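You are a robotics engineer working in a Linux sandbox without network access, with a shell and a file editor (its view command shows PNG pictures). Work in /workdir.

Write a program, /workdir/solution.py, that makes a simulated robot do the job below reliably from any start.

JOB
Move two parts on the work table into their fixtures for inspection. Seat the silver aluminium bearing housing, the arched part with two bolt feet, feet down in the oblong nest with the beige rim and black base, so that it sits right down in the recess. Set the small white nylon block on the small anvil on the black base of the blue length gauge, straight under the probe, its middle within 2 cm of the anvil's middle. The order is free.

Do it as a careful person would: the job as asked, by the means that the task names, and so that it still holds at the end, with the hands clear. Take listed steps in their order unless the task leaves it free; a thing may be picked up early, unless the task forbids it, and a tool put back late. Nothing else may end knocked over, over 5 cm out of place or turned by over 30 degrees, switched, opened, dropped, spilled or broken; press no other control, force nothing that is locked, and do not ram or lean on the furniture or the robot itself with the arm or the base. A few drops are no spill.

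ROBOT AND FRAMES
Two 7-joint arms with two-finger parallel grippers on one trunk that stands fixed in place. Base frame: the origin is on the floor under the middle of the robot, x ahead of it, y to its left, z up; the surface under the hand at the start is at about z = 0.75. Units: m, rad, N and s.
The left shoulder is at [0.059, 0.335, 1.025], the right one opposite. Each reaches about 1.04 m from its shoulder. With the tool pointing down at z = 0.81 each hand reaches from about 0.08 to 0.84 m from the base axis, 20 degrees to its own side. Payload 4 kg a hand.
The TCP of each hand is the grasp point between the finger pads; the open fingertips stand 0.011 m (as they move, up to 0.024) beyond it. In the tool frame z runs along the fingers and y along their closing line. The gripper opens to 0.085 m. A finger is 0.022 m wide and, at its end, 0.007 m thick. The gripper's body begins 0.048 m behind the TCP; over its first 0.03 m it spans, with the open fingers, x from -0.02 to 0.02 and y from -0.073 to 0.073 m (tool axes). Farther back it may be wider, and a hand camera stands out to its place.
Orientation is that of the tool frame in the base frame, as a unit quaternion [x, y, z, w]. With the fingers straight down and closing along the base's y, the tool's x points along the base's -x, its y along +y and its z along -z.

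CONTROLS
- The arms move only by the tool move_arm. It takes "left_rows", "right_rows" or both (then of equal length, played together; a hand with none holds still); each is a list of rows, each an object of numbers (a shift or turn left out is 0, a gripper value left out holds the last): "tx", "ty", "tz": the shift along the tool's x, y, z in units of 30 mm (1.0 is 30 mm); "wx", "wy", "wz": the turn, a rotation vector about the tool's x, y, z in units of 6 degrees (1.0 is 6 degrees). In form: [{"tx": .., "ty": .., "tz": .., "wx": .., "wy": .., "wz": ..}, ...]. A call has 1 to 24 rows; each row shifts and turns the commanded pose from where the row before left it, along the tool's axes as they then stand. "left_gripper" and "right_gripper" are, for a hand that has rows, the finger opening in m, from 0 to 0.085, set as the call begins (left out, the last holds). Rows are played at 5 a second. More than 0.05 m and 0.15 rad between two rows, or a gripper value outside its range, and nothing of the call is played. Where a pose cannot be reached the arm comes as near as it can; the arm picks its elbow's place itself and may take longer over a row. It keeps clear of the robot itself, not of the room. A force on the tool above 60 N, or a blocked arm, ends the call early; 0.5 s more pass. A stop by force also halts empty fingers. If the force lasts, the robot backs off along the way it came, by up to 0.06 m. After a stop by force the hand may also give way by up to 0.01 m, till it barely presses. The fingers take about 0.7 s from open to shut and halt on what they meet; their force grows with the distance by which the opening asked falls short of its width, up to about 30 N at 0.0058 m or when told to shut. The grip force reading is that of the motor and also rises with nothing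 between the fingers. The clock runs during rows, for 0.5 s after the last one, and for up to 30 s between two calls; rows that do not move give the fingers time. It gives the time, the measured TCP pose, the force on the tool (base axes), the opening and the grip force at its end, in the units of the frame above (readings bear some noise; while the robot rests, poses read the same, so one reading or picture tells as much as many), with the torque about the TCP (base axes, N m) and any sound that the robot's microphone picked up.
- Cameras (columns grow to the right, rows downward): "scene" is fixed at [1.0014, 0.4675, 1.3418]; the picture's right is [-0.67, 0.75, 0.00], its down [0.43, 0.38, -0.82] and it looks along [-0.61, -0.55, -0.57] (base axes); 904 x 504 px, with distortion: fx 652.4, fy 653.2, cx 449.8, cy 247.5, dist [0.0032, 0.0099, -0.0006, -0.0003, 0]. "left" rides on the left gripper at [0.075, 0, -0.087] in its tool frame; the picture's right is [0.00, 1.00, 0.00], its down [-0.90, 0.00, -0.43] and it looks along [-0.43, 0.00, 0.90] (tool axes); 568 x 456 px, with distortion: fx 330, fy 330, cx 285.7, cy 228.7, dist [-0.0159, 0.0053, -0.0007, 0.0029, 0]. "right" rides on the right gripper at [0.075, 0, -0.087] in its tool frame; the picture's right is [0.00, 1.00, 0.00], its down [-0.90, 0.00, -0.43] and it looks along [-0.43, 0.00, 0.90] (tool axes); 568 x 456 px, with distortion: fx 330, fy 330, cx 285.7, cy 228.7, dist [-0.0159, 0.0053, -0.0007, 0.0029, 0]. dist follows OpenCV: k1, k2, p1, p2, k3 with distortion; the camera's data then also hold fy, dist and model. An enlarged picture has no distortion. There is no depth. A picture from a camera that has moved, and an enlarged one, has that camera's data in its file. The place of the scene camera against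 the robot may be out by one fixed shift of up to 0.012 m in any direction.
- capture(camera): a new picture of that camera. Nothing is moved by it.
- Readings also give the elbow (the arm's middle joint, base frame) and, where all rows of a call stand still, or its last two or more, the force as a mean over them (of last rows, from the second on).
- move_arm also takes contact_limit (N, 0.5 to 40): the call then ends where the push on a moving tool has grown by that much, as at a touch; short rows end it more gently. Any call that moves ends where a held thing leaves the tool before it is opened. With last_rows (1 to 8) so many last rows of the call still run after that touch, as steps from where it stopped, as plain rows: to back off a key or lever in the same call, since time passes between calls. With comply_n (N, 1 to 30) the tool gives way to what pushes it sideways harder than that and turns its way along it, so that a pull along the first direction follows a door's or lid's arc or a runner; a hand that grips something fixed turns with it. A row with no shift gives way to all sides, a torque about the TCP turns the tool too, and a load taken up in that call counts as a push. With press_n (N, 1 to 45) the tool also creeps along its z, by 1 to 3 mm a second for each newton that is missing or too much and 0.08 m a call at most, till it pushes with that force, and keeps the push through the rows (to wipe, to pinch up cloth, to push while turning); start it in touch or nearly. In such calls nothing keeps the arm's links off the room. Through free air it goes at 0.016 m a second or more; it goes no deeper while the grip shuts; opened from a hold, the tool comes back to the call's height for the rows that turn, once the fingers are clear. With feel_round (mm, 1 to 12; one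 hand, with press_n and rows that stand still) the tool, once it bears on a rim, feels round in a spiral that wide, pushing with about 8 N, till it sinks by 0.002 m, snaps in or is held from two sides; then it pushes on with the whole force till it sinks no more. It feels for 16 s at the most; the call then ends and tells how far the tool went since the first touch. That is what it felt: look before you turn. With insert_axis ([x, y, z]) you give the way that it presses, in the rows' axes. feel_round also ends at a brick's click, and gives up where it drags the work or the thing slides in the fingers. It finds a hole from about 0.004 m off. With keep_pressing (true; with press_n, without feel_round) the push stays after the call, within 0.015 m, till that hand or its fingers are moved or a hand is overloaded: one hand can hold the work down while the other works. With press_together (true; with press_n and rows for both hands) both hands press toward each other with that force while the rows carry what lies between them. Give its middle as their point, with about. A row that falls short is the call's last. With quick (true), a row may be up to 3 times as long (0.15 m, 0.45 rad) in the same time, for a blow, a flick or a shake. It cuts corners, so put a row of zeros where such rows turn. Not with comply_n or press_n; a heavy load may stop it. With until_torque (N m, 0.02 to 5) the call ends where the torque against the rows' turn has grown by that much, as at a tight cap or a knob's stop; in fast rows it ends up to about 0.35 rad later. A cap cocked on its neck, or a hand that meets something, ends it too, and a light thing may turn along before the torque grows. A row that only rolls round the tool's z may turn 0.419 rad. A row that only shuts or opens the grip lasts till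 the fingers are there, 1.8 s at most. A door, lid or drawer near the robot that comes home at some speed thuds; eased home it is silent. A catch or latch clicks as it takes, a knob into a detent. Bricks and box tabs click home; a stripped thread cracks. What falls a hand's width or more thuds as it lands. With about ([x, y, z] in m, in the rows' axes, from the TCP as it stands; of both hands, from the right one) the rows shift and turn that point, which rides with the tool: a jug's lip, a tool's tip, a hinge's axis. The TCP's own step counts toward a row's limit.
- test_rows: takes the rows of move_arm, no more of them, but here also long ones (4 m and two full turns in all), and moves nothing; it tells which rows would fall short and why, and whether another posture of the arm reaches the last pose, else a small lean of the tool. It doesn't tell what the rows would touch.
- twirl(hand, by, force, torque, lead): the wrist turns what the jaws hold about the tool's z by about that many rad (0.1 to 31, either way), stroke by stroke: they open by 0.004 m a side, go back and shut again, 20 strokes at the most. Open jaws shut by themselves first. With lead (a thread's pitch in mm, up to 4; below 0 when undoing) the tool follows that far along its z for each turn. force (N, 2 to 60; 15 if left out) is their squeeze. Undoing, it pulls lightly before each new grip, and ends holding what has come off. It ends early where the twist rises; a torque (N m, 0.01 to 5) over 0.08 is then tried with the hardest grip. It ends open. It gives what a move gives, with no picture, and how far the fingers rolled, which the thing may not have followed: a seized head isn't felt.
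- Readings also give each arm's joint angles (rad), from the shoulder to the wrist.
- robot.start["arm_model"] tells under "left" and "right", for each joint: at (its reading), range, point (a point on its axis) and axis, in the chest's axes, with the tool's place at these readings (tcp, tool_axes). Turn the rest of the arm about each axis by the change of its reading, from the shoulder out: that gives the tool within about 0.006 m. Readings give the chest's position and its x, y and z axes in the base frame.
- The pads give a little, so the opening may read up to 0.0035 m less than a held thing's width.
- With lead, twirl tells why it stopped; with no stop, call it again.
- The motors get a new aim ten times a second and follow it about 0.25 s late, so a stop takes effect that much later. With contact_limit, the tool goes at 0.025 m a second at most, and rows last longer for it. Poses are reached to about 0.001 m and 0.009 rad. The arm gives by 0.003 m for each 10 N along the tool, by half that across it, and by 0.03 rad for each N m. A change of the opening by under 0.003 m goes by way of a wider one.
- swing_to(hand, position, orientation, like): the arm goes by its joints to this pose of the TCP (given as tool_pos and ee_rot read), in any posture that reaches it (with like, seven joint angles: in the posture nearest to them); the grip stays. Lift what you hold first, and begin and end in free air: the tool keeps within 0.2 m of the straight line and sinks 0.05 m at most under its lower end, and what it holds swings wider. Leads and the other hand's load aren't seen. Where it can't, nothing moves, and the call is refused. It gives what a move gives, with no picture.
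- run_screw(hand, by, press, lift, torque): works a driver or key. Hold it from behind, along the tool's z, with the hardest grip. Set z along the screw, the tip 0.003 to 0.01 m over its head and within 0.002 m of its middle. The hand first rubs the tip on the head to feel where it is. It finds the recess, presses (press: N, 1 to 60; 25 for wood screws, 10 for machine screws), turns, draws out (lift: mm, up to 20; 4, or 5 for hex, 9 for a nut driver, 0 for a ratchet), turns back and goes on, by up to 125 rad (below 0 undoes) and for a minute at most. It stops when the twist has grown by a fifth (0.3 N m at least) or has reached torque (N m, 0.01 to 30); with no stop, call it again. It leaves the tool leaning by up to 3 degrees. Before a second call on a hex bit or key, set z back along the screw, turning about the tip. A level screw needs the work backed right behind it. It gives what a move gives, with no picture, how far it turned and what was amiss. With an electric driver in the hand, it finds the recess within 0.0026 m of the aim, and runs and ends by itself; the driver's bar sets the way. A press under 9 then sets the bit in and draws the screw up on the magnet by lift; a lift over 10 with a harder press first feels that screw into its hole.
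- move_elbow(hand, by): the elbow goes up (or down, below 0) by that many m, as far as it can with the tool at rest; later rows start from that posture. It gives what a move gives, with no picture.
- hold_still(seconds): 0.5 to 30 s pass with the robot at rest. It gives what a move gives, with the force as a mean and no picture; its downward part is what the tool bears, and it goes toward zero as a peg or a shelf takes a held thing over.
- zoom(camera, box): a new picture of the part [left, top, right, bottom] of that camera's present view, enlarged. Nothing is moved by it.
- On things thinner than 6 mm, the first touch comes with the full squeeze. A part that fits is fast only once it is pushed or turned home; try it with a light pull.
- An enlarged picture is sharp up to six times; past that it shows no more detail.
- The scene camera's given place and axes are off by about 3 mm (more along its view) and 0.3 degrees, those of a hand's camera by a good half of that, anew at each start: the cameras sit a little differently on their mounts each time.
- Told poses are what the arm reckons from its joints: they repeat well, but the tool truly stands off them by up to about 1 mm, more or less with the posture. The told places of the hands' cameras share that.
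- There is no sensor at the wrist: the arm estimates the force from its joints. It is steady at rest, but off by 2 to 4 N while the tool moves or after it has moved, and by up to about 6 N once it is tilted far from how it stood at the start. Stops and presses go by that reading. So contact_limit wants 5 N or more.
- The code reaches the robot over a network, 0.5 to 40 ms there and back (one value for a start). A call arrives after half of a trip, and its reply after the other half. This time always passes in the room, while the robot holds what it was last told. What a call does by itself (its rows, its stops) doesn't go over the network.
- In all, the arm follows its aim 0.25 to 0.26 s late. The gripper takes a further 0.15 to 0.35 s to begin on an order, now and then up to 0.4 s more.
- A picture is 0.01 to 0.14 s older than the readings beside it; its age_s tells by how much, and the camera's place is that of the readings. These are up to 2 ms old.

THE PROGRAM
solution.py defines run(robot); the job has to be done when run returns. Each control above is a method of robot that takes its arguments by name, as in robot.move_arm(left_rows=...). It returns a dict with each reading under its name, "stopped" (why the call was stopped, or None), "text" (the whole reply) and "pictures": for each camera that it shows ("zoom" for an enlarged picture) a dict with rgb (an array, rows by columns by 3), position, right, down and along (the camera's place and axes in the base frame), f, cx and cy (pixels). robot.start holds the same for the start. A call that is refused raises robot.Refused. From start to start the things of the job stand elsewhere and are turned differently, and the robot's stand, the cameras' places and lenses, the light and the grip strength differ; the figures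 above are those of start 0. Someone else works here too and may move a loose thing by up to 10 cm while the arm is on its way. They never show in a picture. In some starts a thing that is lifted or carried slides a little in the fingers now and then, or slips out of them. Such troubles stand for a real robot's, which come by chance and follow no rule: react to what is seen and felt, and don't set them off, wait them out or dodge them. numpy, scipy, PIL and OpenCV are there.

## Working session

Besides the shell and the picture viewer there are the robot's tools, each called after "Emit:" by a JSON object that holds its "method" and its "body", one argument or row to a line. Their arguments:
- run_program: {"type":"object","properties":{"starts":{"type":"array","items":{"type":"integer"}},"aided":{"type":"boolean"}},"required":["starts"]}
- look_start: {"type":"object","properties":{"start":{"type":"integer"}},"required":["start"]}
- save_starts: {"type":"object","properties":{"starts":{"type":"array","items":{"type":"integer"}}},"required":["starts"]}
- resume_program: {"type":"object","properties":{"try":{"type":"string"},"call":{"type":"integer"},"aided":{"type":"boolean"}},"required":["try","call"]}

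Start 0 reads:
time: 0.0
left_tool_pos: [0.4338, 0.1525, 1.0841]
left_ee_rot: [0.0, 1.0, 0.0, 0.0]
left_wrist_force: [0.0, 0.0, 0.0]
left_moment: [0.0, 0.0, 0.0]
left_opening: 0.0852
left_grip_force: 0.0
left_joint angles: [-0.14, 0.346, -0.833, 1.433, 0.255, 1.475, 2.454]
left_elbow: [0.196, 0.3571, 1.422]
right_tool_pos: [0.459, -0.2915, 1.0493]
right_ee_rot: [0.001, 1.0, 0.0, 0.0]
right_wrist_force: [0.0, 0.0, 0.0]
right_moment: [0.0, 0.0, 0.0]
right_opening: 0.0852
right_grip_force: 0.0
right_joint angles: [-0.759, 0.63, -1.48, 1.559, 0.628, 1.527, 2.409]
right_elbow: [0.2281, -0.5051, 1.368]
chest position: [-0.0001, 0.0001, 1.0248]
chest axes: [[1.0, -0.0002, 0.0], [0.0002, 1.0, 0.0], [0.0, 0.0, 1.0]]
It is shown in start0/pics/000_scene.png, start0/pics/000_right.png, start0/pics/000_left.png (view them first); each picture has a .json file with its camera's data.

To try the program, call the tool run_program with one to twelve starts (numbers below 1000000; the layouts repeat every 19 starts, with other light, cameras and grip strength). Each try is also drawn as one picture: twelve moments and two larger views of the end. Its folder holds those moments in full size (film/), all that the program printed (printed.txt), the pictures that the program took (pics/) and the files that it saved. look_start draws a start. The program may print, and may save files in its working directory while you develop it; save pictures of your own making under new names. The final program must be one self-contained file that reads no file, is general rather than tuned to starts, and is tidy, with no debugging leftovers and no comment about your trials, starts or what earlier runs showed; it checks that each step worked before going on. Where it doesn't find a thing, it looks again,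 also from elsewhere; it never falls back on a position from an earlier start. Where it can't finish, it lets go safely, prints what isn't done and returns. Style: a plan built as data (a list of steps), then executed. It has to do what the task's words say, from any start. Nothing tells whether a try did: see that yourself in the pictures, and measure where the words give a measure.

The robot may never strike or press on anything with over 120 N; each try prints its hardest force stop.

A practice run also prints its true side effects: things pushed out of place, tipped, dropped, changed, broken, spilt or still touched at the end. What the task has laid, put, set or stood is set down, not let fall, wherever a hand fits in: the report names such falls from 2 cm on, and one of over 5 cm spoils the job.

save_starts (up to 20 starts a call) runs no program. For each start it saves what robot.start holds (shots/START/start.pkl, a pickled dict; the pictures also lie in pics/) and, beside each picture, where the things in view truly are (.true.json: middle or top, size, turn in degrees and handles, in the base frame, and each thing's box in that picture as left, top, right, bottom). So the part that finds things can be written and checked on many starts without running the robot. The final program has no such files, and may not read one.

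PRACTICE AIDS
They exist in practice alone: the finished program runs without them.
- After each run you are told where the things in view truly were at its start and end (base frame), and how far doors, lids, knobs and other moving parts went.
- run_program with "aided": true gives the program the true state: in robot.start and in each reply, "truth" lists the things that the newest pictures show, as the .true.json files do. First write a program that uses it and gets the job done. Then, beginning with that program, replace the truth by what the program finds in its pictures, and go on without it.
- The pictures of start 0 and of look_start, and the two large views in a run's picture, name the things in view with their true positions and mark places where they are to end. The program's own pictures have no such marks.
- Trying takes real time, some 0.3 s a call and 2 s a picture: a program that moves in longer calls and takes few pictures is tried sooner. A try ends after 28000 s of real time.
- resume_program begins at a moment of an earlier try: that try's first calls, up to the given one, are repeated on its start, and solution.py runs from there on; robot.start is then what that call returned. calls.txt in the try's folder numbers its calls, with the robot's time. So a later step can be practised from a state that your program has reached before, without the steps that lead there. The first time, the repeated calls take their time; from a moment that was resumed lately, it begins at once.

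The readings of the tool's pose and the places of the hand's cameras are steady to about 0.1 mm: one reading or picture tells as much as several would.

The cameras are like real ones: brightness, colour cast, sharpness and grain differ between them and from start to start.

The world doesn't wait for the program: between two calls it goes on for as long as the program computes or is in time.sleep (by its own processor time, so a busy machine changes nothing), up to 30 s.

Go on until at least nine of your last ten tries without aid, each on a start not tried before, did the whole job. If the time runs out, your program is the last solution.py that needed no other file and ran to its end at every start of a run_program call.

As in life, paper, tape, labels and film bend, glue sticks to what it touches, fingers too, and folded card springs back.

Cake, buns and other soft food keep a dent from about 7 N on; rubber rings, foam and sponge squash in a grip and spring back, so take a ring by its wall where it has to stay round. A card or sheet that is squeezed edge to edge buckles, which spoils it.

```bash
cd /workdir; ls -laR . | head -50; cat start0/pics/*.json; nproc; python3 -V; python3 -c "import cv2,scipy,numpy;print(cv2.__version__,scipy.__version__,numpy.__version__)"; pip list 2>/dev/null
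```

```text
.:
total 16
drwxr-xr-x  4 agent agent 4096 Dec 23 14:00 .
drwxr-xr-x 22 root  root  4096 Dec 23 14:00 ..
drwxr-xr-x  2 agent agent 4096 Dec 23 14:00 pics
drwxr-xr-x  3 agent agent 4096 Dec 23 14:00 start0

./pics:
total 8
drwxr-xr-x 2 agent agent 4096 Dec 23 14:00 .
drwxr-xr-x 4 agent agent 4096 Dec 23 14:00 ..

./start0:
total 12
drwxr-xr-x 3 agent agent 4096 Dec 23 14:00 .
drwxr-xr-x 4 agent agent 4096 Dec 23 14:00 ..
drwxr-xr-x 2 agent agent 4096 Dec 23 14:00 pics

./start0/pics:
total 1264
drwxr-xr-x 2 agent agent   4096 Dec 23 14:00 .
drwxr-xr-x 3 agent agent   4096 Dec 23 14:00 ..
-rw-r--r-- 1 agent agent    273 Jan  1  1970 000_left.json
-rw-r--r-- 1 agent agent 276497 Jan  1  1970 000_left.png
-rw-r--r-- 1 agent agent    268 Jan  1  1970 000_right.json
-rw-r--r-- 1 agent agent 292410 Jan  1  1970 000_right.png
-rw-r--r-- 1 agent agent    277 Jan  1  1970 000_scene.json
-rw-r--r-- 1 agent agent 697260 Jan  1  1970 000_scene.png
{"position": [0.3578, 0.1533, 1.1703], "right": [-0.0, 1.0, -0.0005], "down": [0.9021, 0.0003, 0.4316], "along": [0.4316, -0.0004, -0.9021], "f": 330.0, "cx": 285.7, "cy": 228.7, "fy": 330.0, "dist": [-0.0159, 0.0053, -0.0007, 0.0029, 0], "model": "radial", "age_s": 0.034}{"position": [0.3833, -0.2918, 1.137], "right": [0.001, 1.0, 0.0], "down": [0.902, -0.001, 0.4317], "along": [0.4317, -0.0004, -0.902], "f": 330.0, "cx": 285.7, "cy": 228.7, "fy": 330.0, "dist": [-0.0159, 0.0053, -0.0007, 0.0029, 0], "model": "radial", "age_s": 0.031}{"position": [1.0014, 0.4675, 1.3418], "right": [-0.6668, 0.7453, 0.0], "down": [0.4275, 0.3824, -0.8192], "along": [-0.6105, -0.5462, -0.5736], "f": 652.4, "cx": 449.8, "cy": 247.5, "fy": 653.2, "dist": [0.0032, 0.0099, -0.0006, -0.0003, 0], "model": "radial", "age_s": 0.029}2
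Python 3.13.15
4.12.0 1.16.1 2.3.5
```

View /workdir/start0/pics/000_scene.png

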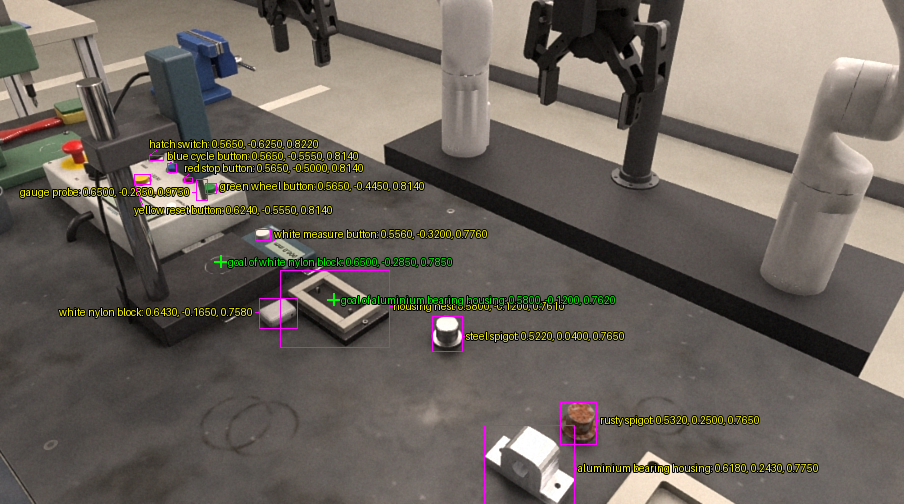

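View /workdir/start0/pics/000_right.png

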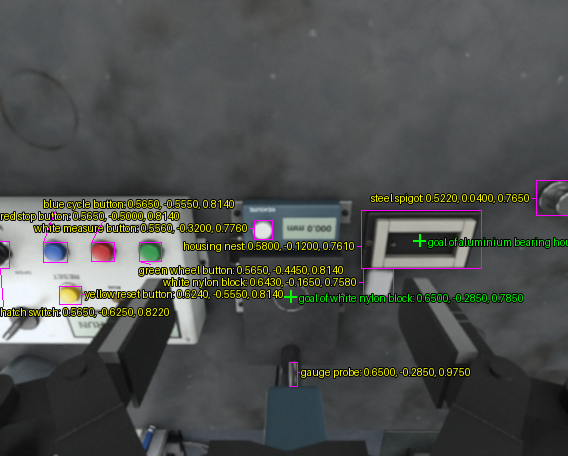

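View /workdir/start0/pics/000_left.png

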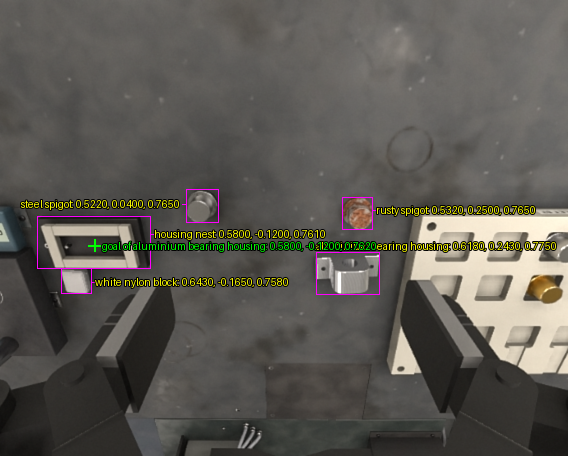

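Emit:
{"method": "save_starts", "body": {
  "starts": [0,1,2,3,4,5,6,7,8,9,10,11,12,13,14,15,16,17,18]
}}

```text
shots/0: start.pkl, pics/000_scene.true.json, pics/000_right.true.json, pics/000_left.true.json
shots/1: start.pkl, pics/000_scene.true.json, pics/000_right.true.json, pics/000_left.true.json
shots/2: start.pkl, pics/000_scene.true.json, pics/000_right.true.json, pics/000_left.true.json
shots/3: start.pkl, pics/000_scene.true.json, pics/000_right.true.json, pics/000_left.true.json
shots/4: start.pkl, pics/000_scene.true.json, pics/000_right.true.json, pics/000_left.true.json
shots/5: start.pkl, pics/000_scene.true.json, pics/000_right.true.json, pics/000_left.true.json
shots/6: start.pkl, pics/000_scene.true.json, pics/000_right.true.json, pics/000_left.true.json
shots/7: start.pkl, pics/000_scene.true.json, pics/000_right.true.json, pics/000_left.true.json
shots/8: start.pkl, pics/000_scene.true.json, pics/000_right.true.json, pics/000_left.true.json
shots/9: start.pkl, pics/000_scene.true.json, pics/000_right.true.json, pics/000_left.true.json
shots/10: start.pkl, pics/000_scene.true.json, pics/000_right.true.json, pics/000_left.true.json
shots/11: start.pkl, pics/000_scene.true.json, pics/000_right.true.json, pics/000_left.true.json
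shots/12: start.pkl, pics/000_scene.true.json, pics/000_right.true.json, pics/000_left.true.json
shots/13: start.pkl, pics/000_scene.true.json, pics/000_right.true.json, pics/000_left.true.json
shots/14: start.pkl, pics/000_scene.true.json, pics/000_right.true.json, pics/000_left.true.json
shots/15: start.pkl, pics/000_scene.true.json, pics/000_right.true.json, pics/000_left.true.json
shots/16: start.pkl, pics/000_scene.true.json, pics/000_right.true.json, pics/000_left.true.json
shots/17: start.pkl, pics/000_scene.true.json, pics/000_right.true.json, pics/000_left.true.json
shots/18: start.pkl, pics/000_scene.true.json, pics/000_right.true.json, pics/000_left.true.json
```

```bash
cd /workdir; ls shots/0/pics; cat shots/0/pics/000_scene.true.json; echo; python3 -c "
import pickle
s=pickle.load(open('shots/0/start.pkl','rb'))
for k,v in s.items():
    if k=='pictures':
        for c,p in v.items(): print(c,{a:(b if a!='rgb' else b.shape) for a,b in p.items()})
    else: print(k,repr(v))
"
```

```text
000_left.json
000_left.png
000_left.true.json
000_right.json
000_right.png
000_right.true.json
000_scene.json
000_scene.png
000_scene.true.json
{"time_s": 0.0, "things": [{"name": "aluminium bearing housing", "centre": [0.618, 0.243, 0.775], "size": [0.09, 0.036, 0.05], "yaw": 93.0, "tilt": 0, "foot_top_z": [0.75, 0.8], "box": [484, 425, 574, 507]}, {"name": "housing nest", "top": [0.58, -0.12, 0.762], "size": [0.091, 0.037], "yaw": -90.0}, {"name": "housing nest", "centre": [0.58, -0.12, 0.761], "size": [0.14, 0.08, 0.022], "yaw": -90.0, "tilt": 0, "foot_top_z": [0.75, 0.772], "box": [280, 270, 389, 347]}, {"name": "white nylon block", "centre": [0.643, -0.165, 0.758], "size": [0.034, 0.042, 0.016], "yaw": -94.0, "tilt": 0, "foot_top_z": [0.75, 0.766], "box": [259, 298, 297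, 328]}, {"name": "gauge anvil", "top": [0.65, -0.285, 0.785], "size": [0.032, 0.032], "yaw": -90.0}, {"name": "gauge probe", "centre": [0.65, -0.285, 0.975], "moves": "slides", "axis": [0.0, 0.0, -1.0], "now": 0.0, "shut_open": [0.0, 0.11], "box": [196, 179, 207, 200]}, {"name": "white measure button", "centre": [0.556, -0.32, 0.776], "handles": [[0.556, -0.32, 0.781]], "moves": "slides", "axis": [0.0, 0.0, -1.0], "now": -0.0, "shut_open": [0.0, 0.004], "box": [255, 229, 270, 240]}, {"name": "green wheel button", "centre": [0.565, -0.445, 0.814], "handles": [[0.565, -0.445, 0.819]], "moves": "slides", "axis": [0.0, 0.0, -1.0], "now": -0.0, "shut_open": [0.0, 0.004], "box": [205, 183, 216, 193]}, {"name": "red stop button", "centre": [0.565, -0.5, 0.814], "handles": [[0.565, -0.5, 0.819]], "moves": "slides", "axis": [0.0, 0.0, -1.0], "now": -0.0, "shut_open": [0.0, 0.004], "box": [184, 177, 192, 182]}, {"name": "rusty spigot", "centre": [0.532, 0.25, 0.765], "size": [0.04, 0.04, 0.03], "yaw": -90.0, "tilt": 0, "foot_top_z": [0.75, 0.78], "box": [560, 402, 596, 444]}, {"name": "steel spigot", "centre": [0.522, 0.04, 0.765], "size": [0.04, 0.04, 0.03], "yaw": -90.0, "tilt": 0, "foot_top_z": [0.75, 0.78], "box": [432, 316, 462, 351]}, {"name": "blue cycle button", "centre": [0.565, -0.555, 0.814], "handles": [[0.565, -0.555, 0.819]], "moves": "slides", "axis": [0.0, 0.0, -1.0], "now": -0.0, "shut_open": [0.0, 0.004], "box": [167, 163, 176, 172]}, {"name": "yellow reset button", "centre": [0.624, -0.555, 0.814], "handles": [[0.624, -0.555, 0.819]], "moves": "slides", "axis": [0.0, 0.0, -1.0], "now": -0.0, "shut_open": [0.0, 0.004], "box": [134, 174, 150, 184]}, {"name": "hatch switch", "centre": [0.565, -0.625, 0.822], "handles": [[0.565, -0.625, 0.828]], "moves": "turns", "axis":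 [0.0, 0.0, -1.0], "pivot": [0.565, -0.625, 0.81], "now": 0.0, "shut_open": [0.0, 90.0], "box": [149, 155, 163, 160]}]}
stopped None
text 'time: 0.0\nleft_tool_pos: [0.4338, 0.1525, 1.0841]\nleft_ee_rot: [0.0, 1.0, 0.0, 0.0]\nleft_wrist_force: [0.0, 0.0, 0.0]\nleft_moment: [0.0, 0.0, 0.0]\nleft_opening: 0.0852\nleft_grip_force: 0.0\nleft_joint angles: [-0.14, 0.346, -0.833, 1.433, 0.255, 1.475, 2.454]\nleft_elbow: [0.196, 0.3571, 1.422]\nright_tool_pos: [0.459, -0.2915, 1.0493]\nright_ee_rot: [0.001, 1.0, 0.0, 0.0]\nright_wrist_force: [0.0, 0.0, 0.0]\nright_moment: [0.0, 0.0, 0.0]\nright_opening: 0.0852\nright_grip_force: 0.0\nright_joint angles: [-0.759, 0.63, -1.48, 1.559, 0.628, 1.527, 2.409]\nright_elbow: [0.2281, -0.5051, 1.368]\nchest position: [-0.0001, 0.0001, 1.0248]\nchest axes: [[1.0, -0.0002, 0.0], [0.0002, 1.0, 0.0], [0.0, 0.0, 1.0]]'
time 0.0
left_tool_pos [0.4338, 0.1525, 1.0841]
left_ee_rot [0.0, 1.0, 0.0, 0.0]
left_wrist_force [0.0, 0.0, 0.0]
left_moment [0.0, 0.0, 0.0]
left_opening 0.0852
left_grip_force 0.0
left_joint angles [-0.14, 0.346, -0.833, 1.433, 0.255, 1.475, 2.454]
left_elbow [0.196, 0.3571, 1.422]
right_tool_pos [0.459, -0.2915, 1.0493]
right_ee_rot [0.001, 1.0, 0.0, 0.0]
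right_wrist_force [0.0, 0.0, 0.0]
right_moment [0.0, 0.0, 0.0]
right_opening 0.0852
right_grip_force 0.0
right_joint angles [-0.759, 0.63, -1.48, 1.559, 0.628, 1.527, 2.409]
right_elbow [0.2281, -0.5051, 1.368]
chest position [-0.0001, 0.0001, 1.0248]
chest axes [[1.0, -0.0002, 0.0], [0.0002, 1.0, 0.0], [0.0, 0.0, 1.0]]
scene {'position': array([1.0014, 0.4675, 1.3418]), 'right': array([-0.6668,  0.7453,  0.    ]), 'down': array([ 0.4275,  0.3824, -0.8192]), 'along': array([-0.6105, -0.5462, -0.5736]), 'f': 652.4, 'cx': 449.8, 'cy': 247.5, 'fy': 653.2, 'dist': array([ 0.0032,  0.0099, -0.0006, -0.0003,  0.    ]), 'model': 'radial', 'age_s': 0.029, 'rgb': (504, 904, 3)}
right {'position': array([ 0.3833, -0.2918,  1.137 ]), 'right': array([0.001, 1.   , 0.   ]), 'down': array([ 0.902 , -0.001 ,  0.4317]), 'along': array([ 4.317e-01, -4.000e-04, -9.020e-01]), 'f': 330.0, 'cx': 285.7, 'cy': 228.7, 'fy': 330.0, 'dist': array([-0.0159,  0.0053, -0.0007,  0.0029,  0.    ]), 'model': 'radial', 'age_s': 0.031, 'rgb': (456, 568, 3)}
left {'position': array([0.3578, 0.1533, 1.1703]), 'right': array([-0.e+00,  1.e+00, -5.e-04]), 'down': array([9.021e-01, 3.000e-04, 4.316e-01]), 'along': array([ 4.316e-01, -4.000e-04, -9.021e-01]), 'f': 330.0, 'cx': 285.7, 'cy': 228.7, 'fy': 330.0, 'dist': array([-0.0159,  0.0053, -0.0007,  0.0029,  0.    ]), 'model': 'radial', 'age_s': 0.034, 'rgb': (456, 568, 3)}
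arm_model {'left': {'at': [-0.13945, 0.34592, -0.8327, 1.43222, 0.25482, 1.47411, 2.45446], 'range': [[-3.05433, 3.05433], [-2.19911, 2.19911], [-3.05433, 3.05433], [0.03491, 2.53073], [-3.05433, 3.05433], [-2.04204, 2.04204], [-3.05433, 3.05433]], 'point': [[0.06, 0.33, -0.1284], [0.0593, 0.3353, 0.0], [0.129, 0.3515, 0.1979], [0.1958, 0.3566, 0.3974], [0.3523, 0.22, 0.379], [0.4337, 0.153, 0.3689], [0.4337, 0.1528, 0.2014]], 'axis': [[0.0, 0.0, -1.0], [-0.139, 0.9903, 0.0], [0.3357, 0.0471, 0.9408], [0.5956, 0.7631, -0.2508], [0.7691, -0.6319, -0.096], [0.6348, 0.7727, 0.0001], [0.0005, -0.0003, -1.0]], 'slides': [False, False, False, False, False, False, False], 'tcp': [0.4337, 0.1527, 0.0594], 'tool_axes': [[-1.0, 0.0006, -0.0005], [0.0006, 1.0, -0.0003], [0.0005, -0.0003, -1.0]]}, 'right': {'at': [-0.75922, 0.63076, -1.48056, 1.55806, 0.62867, 1.52734, 2.40908], 'range': [[-3.05433, 3.05433], [-2.19911, 2.19911], [-3.05433, 3.05433], [0.03491, 2.53073], [-3.05433, 3.05433], [-2.04204, 2.04204], [-3.05433, 3.05433]], 'point': [[0.06, -0.33, -0.1284], [0.0563, -0.3339, 0.0], [0.1419, -0.4239, 0.1699], [0.2286, -0.5054, 0.3435], [0.3803, -0.3624, 0.3383], [0.459, -0.2916, 0.3338], [0.4589, -0.2914, 0.1664]], 'axis': [[0.0, 0.0, 1.0], [0.6884, 0.7254, 0.0], [-0.4278, 0.406, -0.8075], [-0.5214, 0.619, 0.5874], [-0.7437, -0.6671, 0.0428], [-0.6677, 0.7444, -0.0001], [-0.0006, -0.0003, 1.0]], 'slides': [False, False, False, False, False, False, False], 'tcp': [0.459, -0.2914, 0.0243], 'tool_axes': [[-1.0, 0.0014, -0.0006], [0.0014, 1.0, 0.0003], [0.0006, 0.0003, -1.0]]}}
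```

```bash
cd /workdir; mkdir -p dev; python3 -c "
import pickle,cv2,numpy as np
ims=[]
for i in range(19):
    s=pickle.load(open(f'shots/{i}/start.pkl','rb'))
    im=s['pictures']['scene']['rgb'][:,:,::-1].copy()
    cv2.putText(im,str(i),(10,40),0,1.2,(0,255,0),2)
    print(i,im.shape,s['pictures']['left']['rgb'].shape)
    ims.append(cv2.resize(im,(904,504)))
ims.append(ims[0]*0)
for k in range(0,20,4):
    cv2.imwrite(f'dev/sc{k//4}.png',np.vstack([np.hstack(ims[k:k+2]),np.hstack(ims[k+2:k+4])]))
"
```

```text
0 (504, 904, 3) (456, 568, 3)
1 (504, 904, 3) (456, 568, 3)
2 (504, 904, 3) (456, 568, 3)
3 (504, 904, 3) (456, 568, 3)
4 (504, 904, 3) (456, 568, 3)
5 (504, 904, 3) (456, 568, 3)
6 (504, 904, 3) (456, 568, 3)
7 (504, 904, 3) (456, 568, 3)
8 (504, 904, 3) (456, 568, 3)
9 (504, 904, 3) (456, 568, 3)
10 (504, 904, 3) (456, 568, 3)
11 (504, 904, 3) (456, 568, 3)
12 (504, 904, 3) (456, 568, 3)
13 (504, 904, 3) (456, 568, 3)
14 (504, 904, 3) (456, 568, 3)
15 (504, 904, 3) (456, 568, 3)
16 (504, 904, 3) (456, 568, 3)
17 (504, 904, 3) (456, 568, 3)
18 (504, 904, 3) (456, 568, 3)
```

View /workdir/dev/sc0.png

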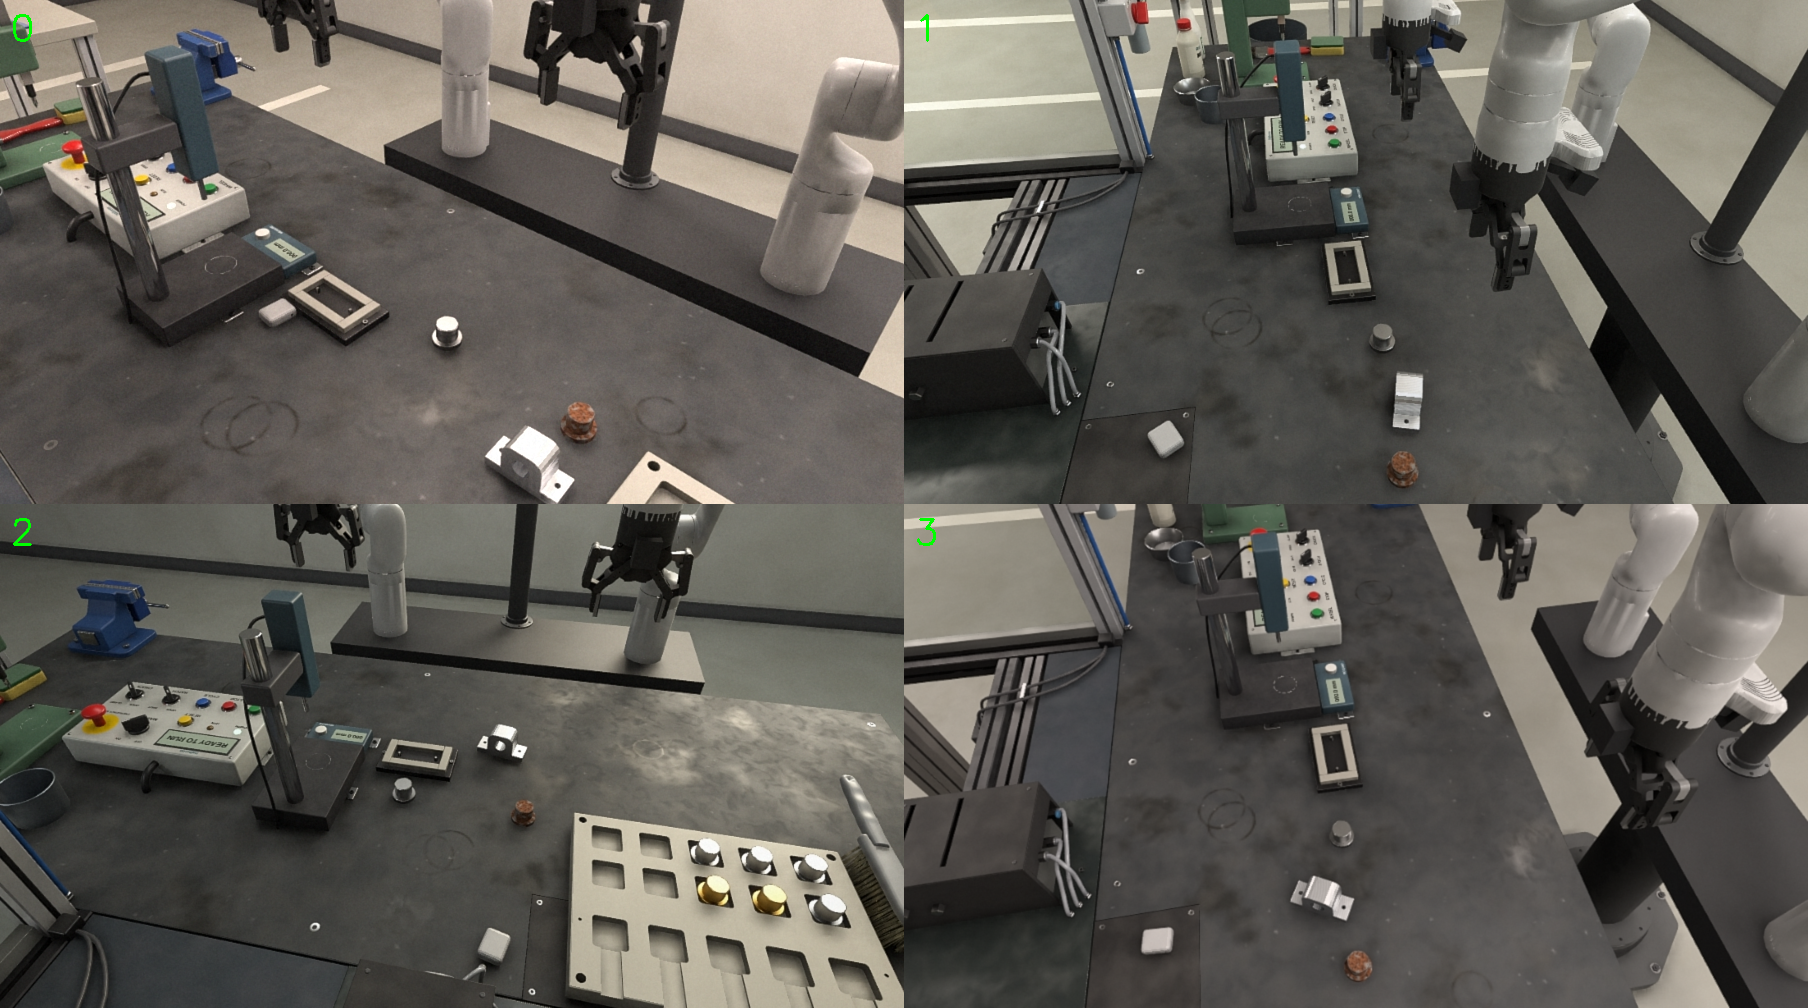

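View /workdir/dev/sc1.png

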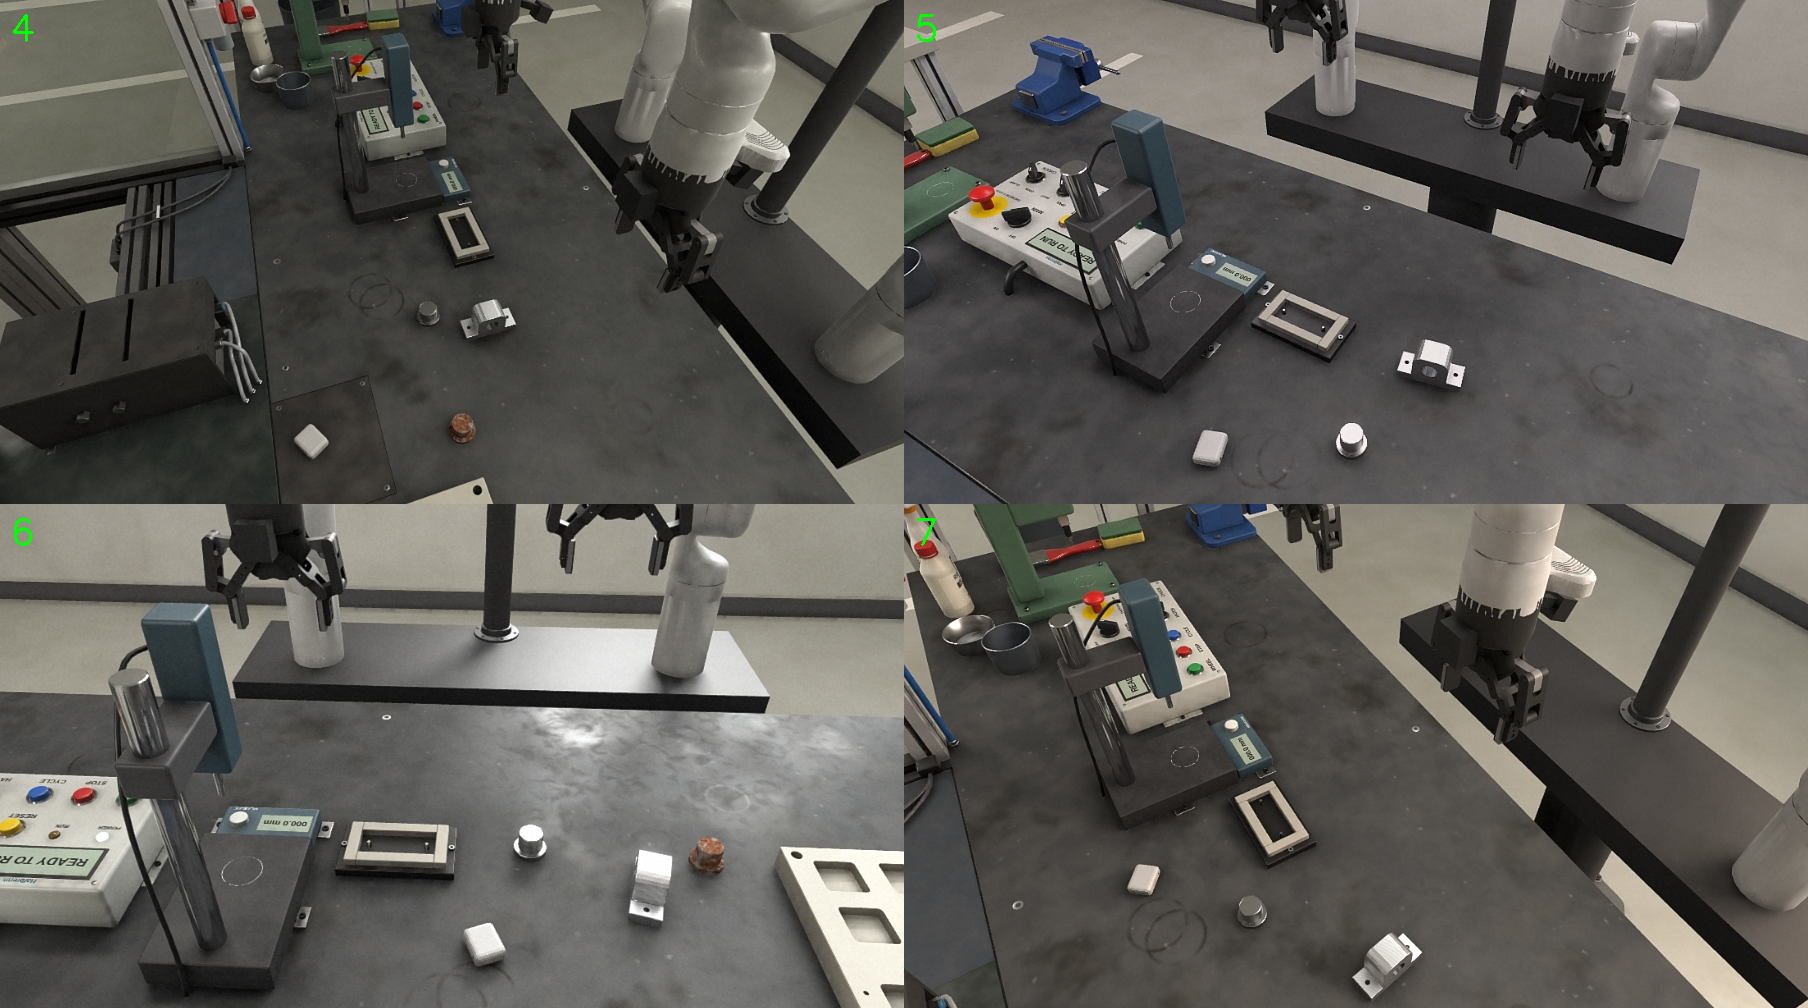

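```bash
cd /workdir; cat > dev/tr.py <<'E'
import json,pickle,glob
def truth(i):
    d={}
    for c in ('scene','left','right'):
        for t in json.load(open(f'/workdir/shots/{i}/pics/000_{c}.true.json'))['things']:
            k=t['name']+('_top' if 'top' in t else '')
            d.setdefault(k,dict(t,cams=[]))['cams'].append(c[0])
    return d
if __name__=='__main__':
  for i in range(19):
    d=truth(i); s=pickle.load(open(f'shots/{i}/start.pkl','rb'))
    print(i,'L',s['left_tool_pos'],'R',s['right_tool_pos'],'cam',s['pictures']['scene']['position'], s['chest position'])
    for k in ('aluminium bearing housing','housing nest_top','white nylon block','gauge anvil_top'):
        t=d.get(k)
        print('   ',k[:14],None if t is None else (t.get('centre',t.get('top')),t['size'],t['yaw'],t.get('tilt'),''.join(t['cams'])))
    print('   ',[(k,t['centre'][:2]) for k,t in d.items() if 'centre' in t and 'moves' not in t and not any(w in k for w in ('housing','nylon'))])
E
python3 dev/tr.py
```

```text
0 L [0.4338, 0.1525, 1.0841] R [0.459, -0.2915, 1.0493] cam [1.0014 0.4675 1.3418] [-0.0001, 0.0001, 1.0248]
    aluminium bear ([0.618, 0.243, 0.775], [0.09, 0.036, 0.05], 93.0, 0, 'slr')
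    housing nest_t ([0.58, -0.12, 0.762], [0.091, 0.037], -90.0, None, 'slr')
    white nylon bl ([0.643, -0.165, 0.758], [0.034, 0.042, 0.016], -94.0, 0, 'slr')
    gauge anvil_to ([0.65, -0.285, 0.785], [0.032, 0.032], -90.0, None, 'slr')
    [('rusty spigot', [0.532, 0.25]), ('steel spigot', [0.522, 0.04])]
1 L [0.4928, 0.2296, 1.0087] R [0.5151, -0.1748, 0.9921] cam [0.7021 0.6846 1.4527] [0.0, 0.0001, 1.0248]
    aluminium bear ([0.578, 0.251, 0.775], [0.09, 0.036, 0.05], 76.0, 0, 'slr')
    housing nest_t ([0.63, -0.02, 0.762], [0.091, 0.037], -90.0, None, 'slr')
    white nylon bl ([0.909, 0.265, 0.758], [0.034, 0.042, 0.016], -147.0, 0, 'slr')
    gauge anvil_to ([0.7, -0.185, 0.785], [0.032, 0.032], -90.0, None, 'slr')
    [('steel spigot', [0.595, 0.14]), ('rusty spigot', [0.605, 0.35])]
2 L [0.5053, 0.2, 1.0524] R [0.4468, -0.3093, 1.0666] cam [1.2751 0.0925 1.3936] [0.0001, 0.0001, 1.0249]
    aluminium bear ([0.515, 0.031, 0.775], [0.09, 0.036, 0.05], 79.0, 0, 'slr')
    housing nest_t ([0.58, -0.12, 0.762], [0.091, 0.037], -90.0, None, 'slr')
    white nylon bl ([0.922, 0.072, 0.758], [0.034, 0.042, 0.016], 77.0, 0, 'slr')
    gauge anvil_to ([0.65, -0.285, 0.785], [0.032, 0.032], -90.0, None, 'slr')
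    [('rusty spigot', [0.68, 0.088]), ('steel spigot', [0.722, 0.363])]
3 L [0.4151, 0.1979, 1.0798] R [0.4282, -0.1681, 1.0843] cam [0.7576 0.479  1.5942] [-0.0001, 0.0, 1.0249]
    aluminium bear ([0.739, 0.146, 0.775], [0.09, 0.036, 0.05], 151.0, 0, 'slr')
    housing nest_t ([0.68, -0.12, 0.762], [0.091, 0.037], -90.0, None, 'slr')
    white nylon bl ([0.984, 0.165, 0.758], [0.034, 0.042, 0.016], -94.0, 0, 'slr')
    gauge anvil_to ([0.75, -0.285, 0.785], [0.032, 0.032], -90.0, None, 'slr')
    [('rusty spigot', [0.702, 0.25]), ('steel spigot', [0.692, 0.04])]
4 L [0.4884, 0.2385, 1.0687] R [0.4936, -0.228, 1.0333] cam [0.8236 0.5376 1.5211] [0.0, 0.0, 1.0248]
    aluminium bear ([0.607, 0.089, 0.775], [0.09, 0.036, 0.05], -1.0, 0, 'slr')
    housing nest_t ([0.58, -0.12, 0.762], [0.091, 0.037], -90.0, None, 'slr')
    white nylon bl ([0.927, 0.198, 0.758], [0.034, 0.042, 0.016], 31.0, 0, 'slr')
    gauge anvil_to ([0.65, -0.285, 0.785], [0.032, 0.032], -90.0, None, 'slr')
    [('rusty spigot', [0.71, 0.25]), ('steel spigot', [0.7, 0.04])]
5 L [0.4832, 0.249, 1.0135] R [0.4294, -0.165, 1.0594] cam [1.1668 0.3244 1.4443] [-0.0, 0.0, 1.0248]
    aluminium bear ([0.664, 0.183, 0.775], [0.09, 0.036, 0.05], -79.0, 0, 'slr')
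    housing nest_t ([0.68, -0.02, 0.762], [0.091, 0.037], -90.0, None, 'slr')
    white nylon bl ([0.91, -0.011, 0.758], [0.034, 0.042, 0.016], 110.0, 0, 'slr')
    gauge anvil_to ([0.75, -0.185, 0.785], [0.032, 0.032], -90.0, None, 'slr')
    [('steel spigot', [0.816, 0.14]), ('rusty spigot', [0.826, 0.35])]
6 L [0.4462, 0.1114, 1.0704] R [0.4826, -0.249, 1.0124] cam [ 1.1707 -0.0264  1.3326] [0.0002, -0.0001, 1.0249]
    aluminium bear ([0.628, 0.171, 0.775], [0.09, 0.036, 0.05], -14.0, 0, 'slr')
    housing nest_t ([0.58, -0.12, 0.762], [0.091, 0.037], -90.0, None, 'slr')
    white nylon bl ([0.714, -0.014, 0.758], [0.034, 0.042, 0.016], 113.0, 0, 'slr')
    gauge anvil_to ([0.65, -0.285, 0.785], [0.032, 0.032], -90.0, None, 'slr')
    [('steel spigot', [0.565, 0.04]), ('rusty spigot', [0.575, 0.25])]
7 L [0.4527, 0.0776, 1.0776] R [0.4479, -0.3081, 1.0662] cam [0.8229 0.4255 1.5425] [-0.0001, -0.0, 1.0247]
    aluminium bear ([0.602, 0.161, 0.775], [0.09, 0.036, 0.05], -169.0, 0, 'slr')
    housing nest_t ([0.63, -0.12, 0.762], [0.091, 0.037], -90.0, None, 'slr')
    white nylon bl ([0.829, -0.12, 0.758], [0.034, 0.042, 0.016], -39.0, 0, 'slr')
    gauge anvil_to ([0.7, -0.285, 0.785], [0.032, 0.032], -90.0, None, 'slr')
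    [('steel spigot', [0.72, 0.005]), ('rusty spigot', [0.73, 0.215])]
8 L [0.4448, 0.1164, 1.0417] R [0.4706, -0.2725, 1.0501] cam [1.0085 0.3045 1.5592] [-0.0002, 0.0, 1.0251]
    aluminium bear ([0.564, 0.109, 0.775], [0.09, 0.036, 0.05], -63.0, 0, 'slr')
    housing nest_t ([0.63, -0.07, 0.762], [0.091, 0.037], -90.0, None, 'slr')
    white nylon bl ([0.917, -0.003, 0.758], [0.034, 0.042, 0.016], -62.0, 0, 'slr')
    gauge anvil_to ([0.7, -0.235, 0.785], [0.032, 0.032], -90.0, None, 'slr')
    [('steel spigot', [0.753, 0.09])]
9 L [0.5354, 0.093, 1.01] R [0.484, -0.2477, 1.0332] cam [1.3064 0.2518 1.7091] [-0.0, 0.0002, 1.0248]
    aluminium bear ([0.699, 0.219, 0.775], [0.09, 0.036, 0.05], -69.0, 0, 'slr')
    housing nest_t ([0.58, -0.12, 0.762], [0.091, 0.037], -90.0, None, 'slr')
    white nylon bl ([0.689, -0.17, 0.758], [0.034, 0.042, 0.016], 150.0, 0, 'slr')
    gauge anvil_to ([0.65, -0.285, 0.785], [0.032, 0.032], -90.0, None, 'slr')
    [('steel spigot', [0.551, 0.04]), ('rusty spigot', [0.561, 0.25])]
10 L [0.4472, 0.1059, 1.0807] R [0.5587, -0.3213, 0.9834] cam [0.8004 0.6074 1.3619] [-0.0001, 0.0, 1.0247]
    aluminium bear ([0.598, 0.155, 0.775], [0.09, 0.036, 0.05], 175.0, 0, 'slr')
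    housing nest_t ([0.63, -0.17, 0.762], [0.091, 0.037], -90.0, None, 'slr')
    white nylon bl ([0.874, 0.09, 0.758], [0.034, 0.042, 0.016], 75.0, 0, 'slr')
    gauge anvil_to ([0.7, -0.335, 0.785], [0.032, 0.032], -90.0, None, 'slr')
    [('steel spigot', [0.72, -0.043]), ('rusty spigot', [0.73, 0.167])]
11 L [0.3886, 0.6689, 0.9901] R [0.4947, -0.2253, 1.0205] cam [1.1475 0.7819 1.5549] [0.0, -0.0002, 1.0248]
    aluminium bear ([0.752, 0.255, 0.775], [0.09, 0.036, 0.05], -18.0, 0, 'slr')
    housing nest_t ([0.68, -0.02, 0.762], [0.091, 0.037], -90.0, None, 'slr')
    white nylon bl ([0.923, 0.076, 0.758], [0.034, 0.042, 0.016], -85.0, 0, 'slr')
    gauge anvil_to ([0.75, -0.185, 0.785], [0.032, 0.032], -90.0, None, 'slr')
    []
12 L [0.495, 0.2241, 1.0456] R [0.525, -0.1415, 1.0105] cam [0.8715 0.9507 1.6396] [0.0001, -0.0001, 1.0246]
    aluminium bear ([0.578, 0.3, 0.775], [0.09, 0.036, 0.05], 112.0, 0, 'slr')
    housing nest_t ([0.63, -0.02, 0.762], [0.091, 0.037], -90.0, None, 'slr')
    white nylon bl ([0.885, 0.221, 0.758], [0.034, 0.042, 0.016], 151.0, 0, 'slr')
    gauge anvil_to ([0.7, -0.185, 0.785], [0.032, 0.032], -90.0, None, 'slr')
    [('rusty spigot', [0.73, 0.297]), ('steel spigot', [0.72, 0.087])]
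13 L [0.4867, 0.2418, 1.0482] R [0.4435, -0.1233, 1.0618] cam [1.0716 0.5605 1.8794] [0.0002, -0.0001, 1.0249]
    aluminium bear ([0.564, 0.25, 0.775], [0.09, 0.036, 0.05], 104.0, 0, 'slr')
    housing nest_t ([0.63, -0.02, 0.762], [0.091, 0.037], -90.0, None, 'slr')
    white nylon bl ([0.914, 0.136, 0.758], [0.034, 0.042, 0.016], 81.0, 0, 'slr')
    gauge anvil_to ([0.7, -0.185, 0.785], [0.032, 0.032], -90.0, None, 'slr')
    [('rusty spigot', [0.73, 0.298]), ('steel spigot', [0.72, 0.088])]
14 L [0.4623, 0.2865, 1.0644] R [0.4979, -0.2176, 1.0107] cam [1.0424 0.327  1.5373] [-0.0001, -0.0001, 1.0249]
    aluminium bear ([0.682, 0.215, 0.775], [0.09, 0.036, 0.05], -173.0, 0, 'slr')
    housing nest_t ([0.68, -0.07, 0.762], [0.091, 0.037], -90.0, None, 'slr')
    white nylon bl ([0.771, 0.31, 0.758], [0.034, 0.042, 0.016], -177.0, 0, 'slr')
    gauge anvil_to ([0.75, -0.235, 0.785], [0.032, 0.032], -90.0, None, 'slr')
    [('rusty spigot', [0.637, 0.3]), ('steel spigot', [0.627, 0.09])]
15 L [0.511, 0.1855, 0.9872] R [0.5485, -0.3035, 0.9852] cam [1.1413 0.577  1.6764] [0.0001, 0.0001, 1.0248]
    aluminium bear ([0.526, 0.109, 0.775], [0.09, 0.036, 0.05], 77.0, 0, 'slr')
    housing nest_t ([0.58, -0.07, 0.762], [0.091, 0.037], -90.0, None, 'slr')
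    white nylon bl ([0.804, -0.053, 0.758], [0.034, 0.042, 0.016], 65.0, 0, 'slr')
    gauge anvil_to ([0.65, -0.235, 0.785], [0.032, 0.032], -90.0, None, 'slr')
    [('steel spigot', [0.594, 0.09]), ('rusty spigot', [0.604, 0.3])]
16 L [0.5361, 0.0857, 0.9954] R [0.441, -0.3177, 1.0438] cam [ 1.2904 -0.0183  1.5373] [0.0, 0.0001, 1.0248]
    aluminium bear ([0.587, 0.145, 0.775], [0.09, 0.036, 0.05], 157.0, 0, 'slr')
    housing nest_t ([0.58, -0.22, 0.762], [0.091, 0.037], -90.0, None, 'slr')
    white nylon bl ([0.955, 0.005, 0.758], [0.034, 0.042, 0.016], 99.0, 0, 'slr')
    gauge anvil_to ([0.65, -0.385, 0.785], [0.032, 0.032], -90.0, None, 'slr')
    [('rusty spigot', [0.68, 0.05]), ('steel spigot', [0.67, -0.16]), ('brass spigot', [0.79, 0.325]), ('parts pallet', [0.822, 0.325])]
17 L [0.5163, 0.2572, 1.01] R [0.499, -0.2148, 0.9967] cam [1.1312 0.0799 1.5511] [0.0001, -0.0, 1.0249]
    aluminium bear ([0.516, 0.26, 0.775], [0.09, 0.036, 0.05], -150.0, 0, 'slr')
    housing nest_t ([0.58, -0.07, 0.762], [0.091, 0.037], -90.0, None, 'slr')
    white nylon bl ([0.853, 0.052, 0.758], [0.034, 0.042, 0.016], 14.0, 0, 'slr')
    gauge anvil_to ([0.65, -0.235, 0.785], [0.032, 0.032], -90.0, None, 'slr')
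    [('rusty spigot', [0.68, 0.232]), ('steel spigot', [0.67, 0.022])]
18 L [0.4765, 0.2617, 1.0784] R [0.4288, -0.1651, 1.0862] cam [ 0.7149 -0.6073  1.5061] [-0.0, 0.0001, 1.0247]
    aluminium bear ([0.55, 0.229, 0.775], [0.09, 0.036, 0.05], -177.0, 0, 'slr')
    housing nest_t ([0.63, -0.02, 0.762], [0.091, 0.037], -90.0, None, 'slr')
    white nylon bl ([0.97, 0.279, 0.758], [0.034, 0.042, 0.016], 72.0, 0, 'slr')
    gauge anvil_to ([0.7, -0.185, 0.785], [0.032, 0.032], -90.0, None, 'slr')
    [('rusty spigot', [0.621, 0.35]), ('steel spigot', [0.611, 0.14])]
```

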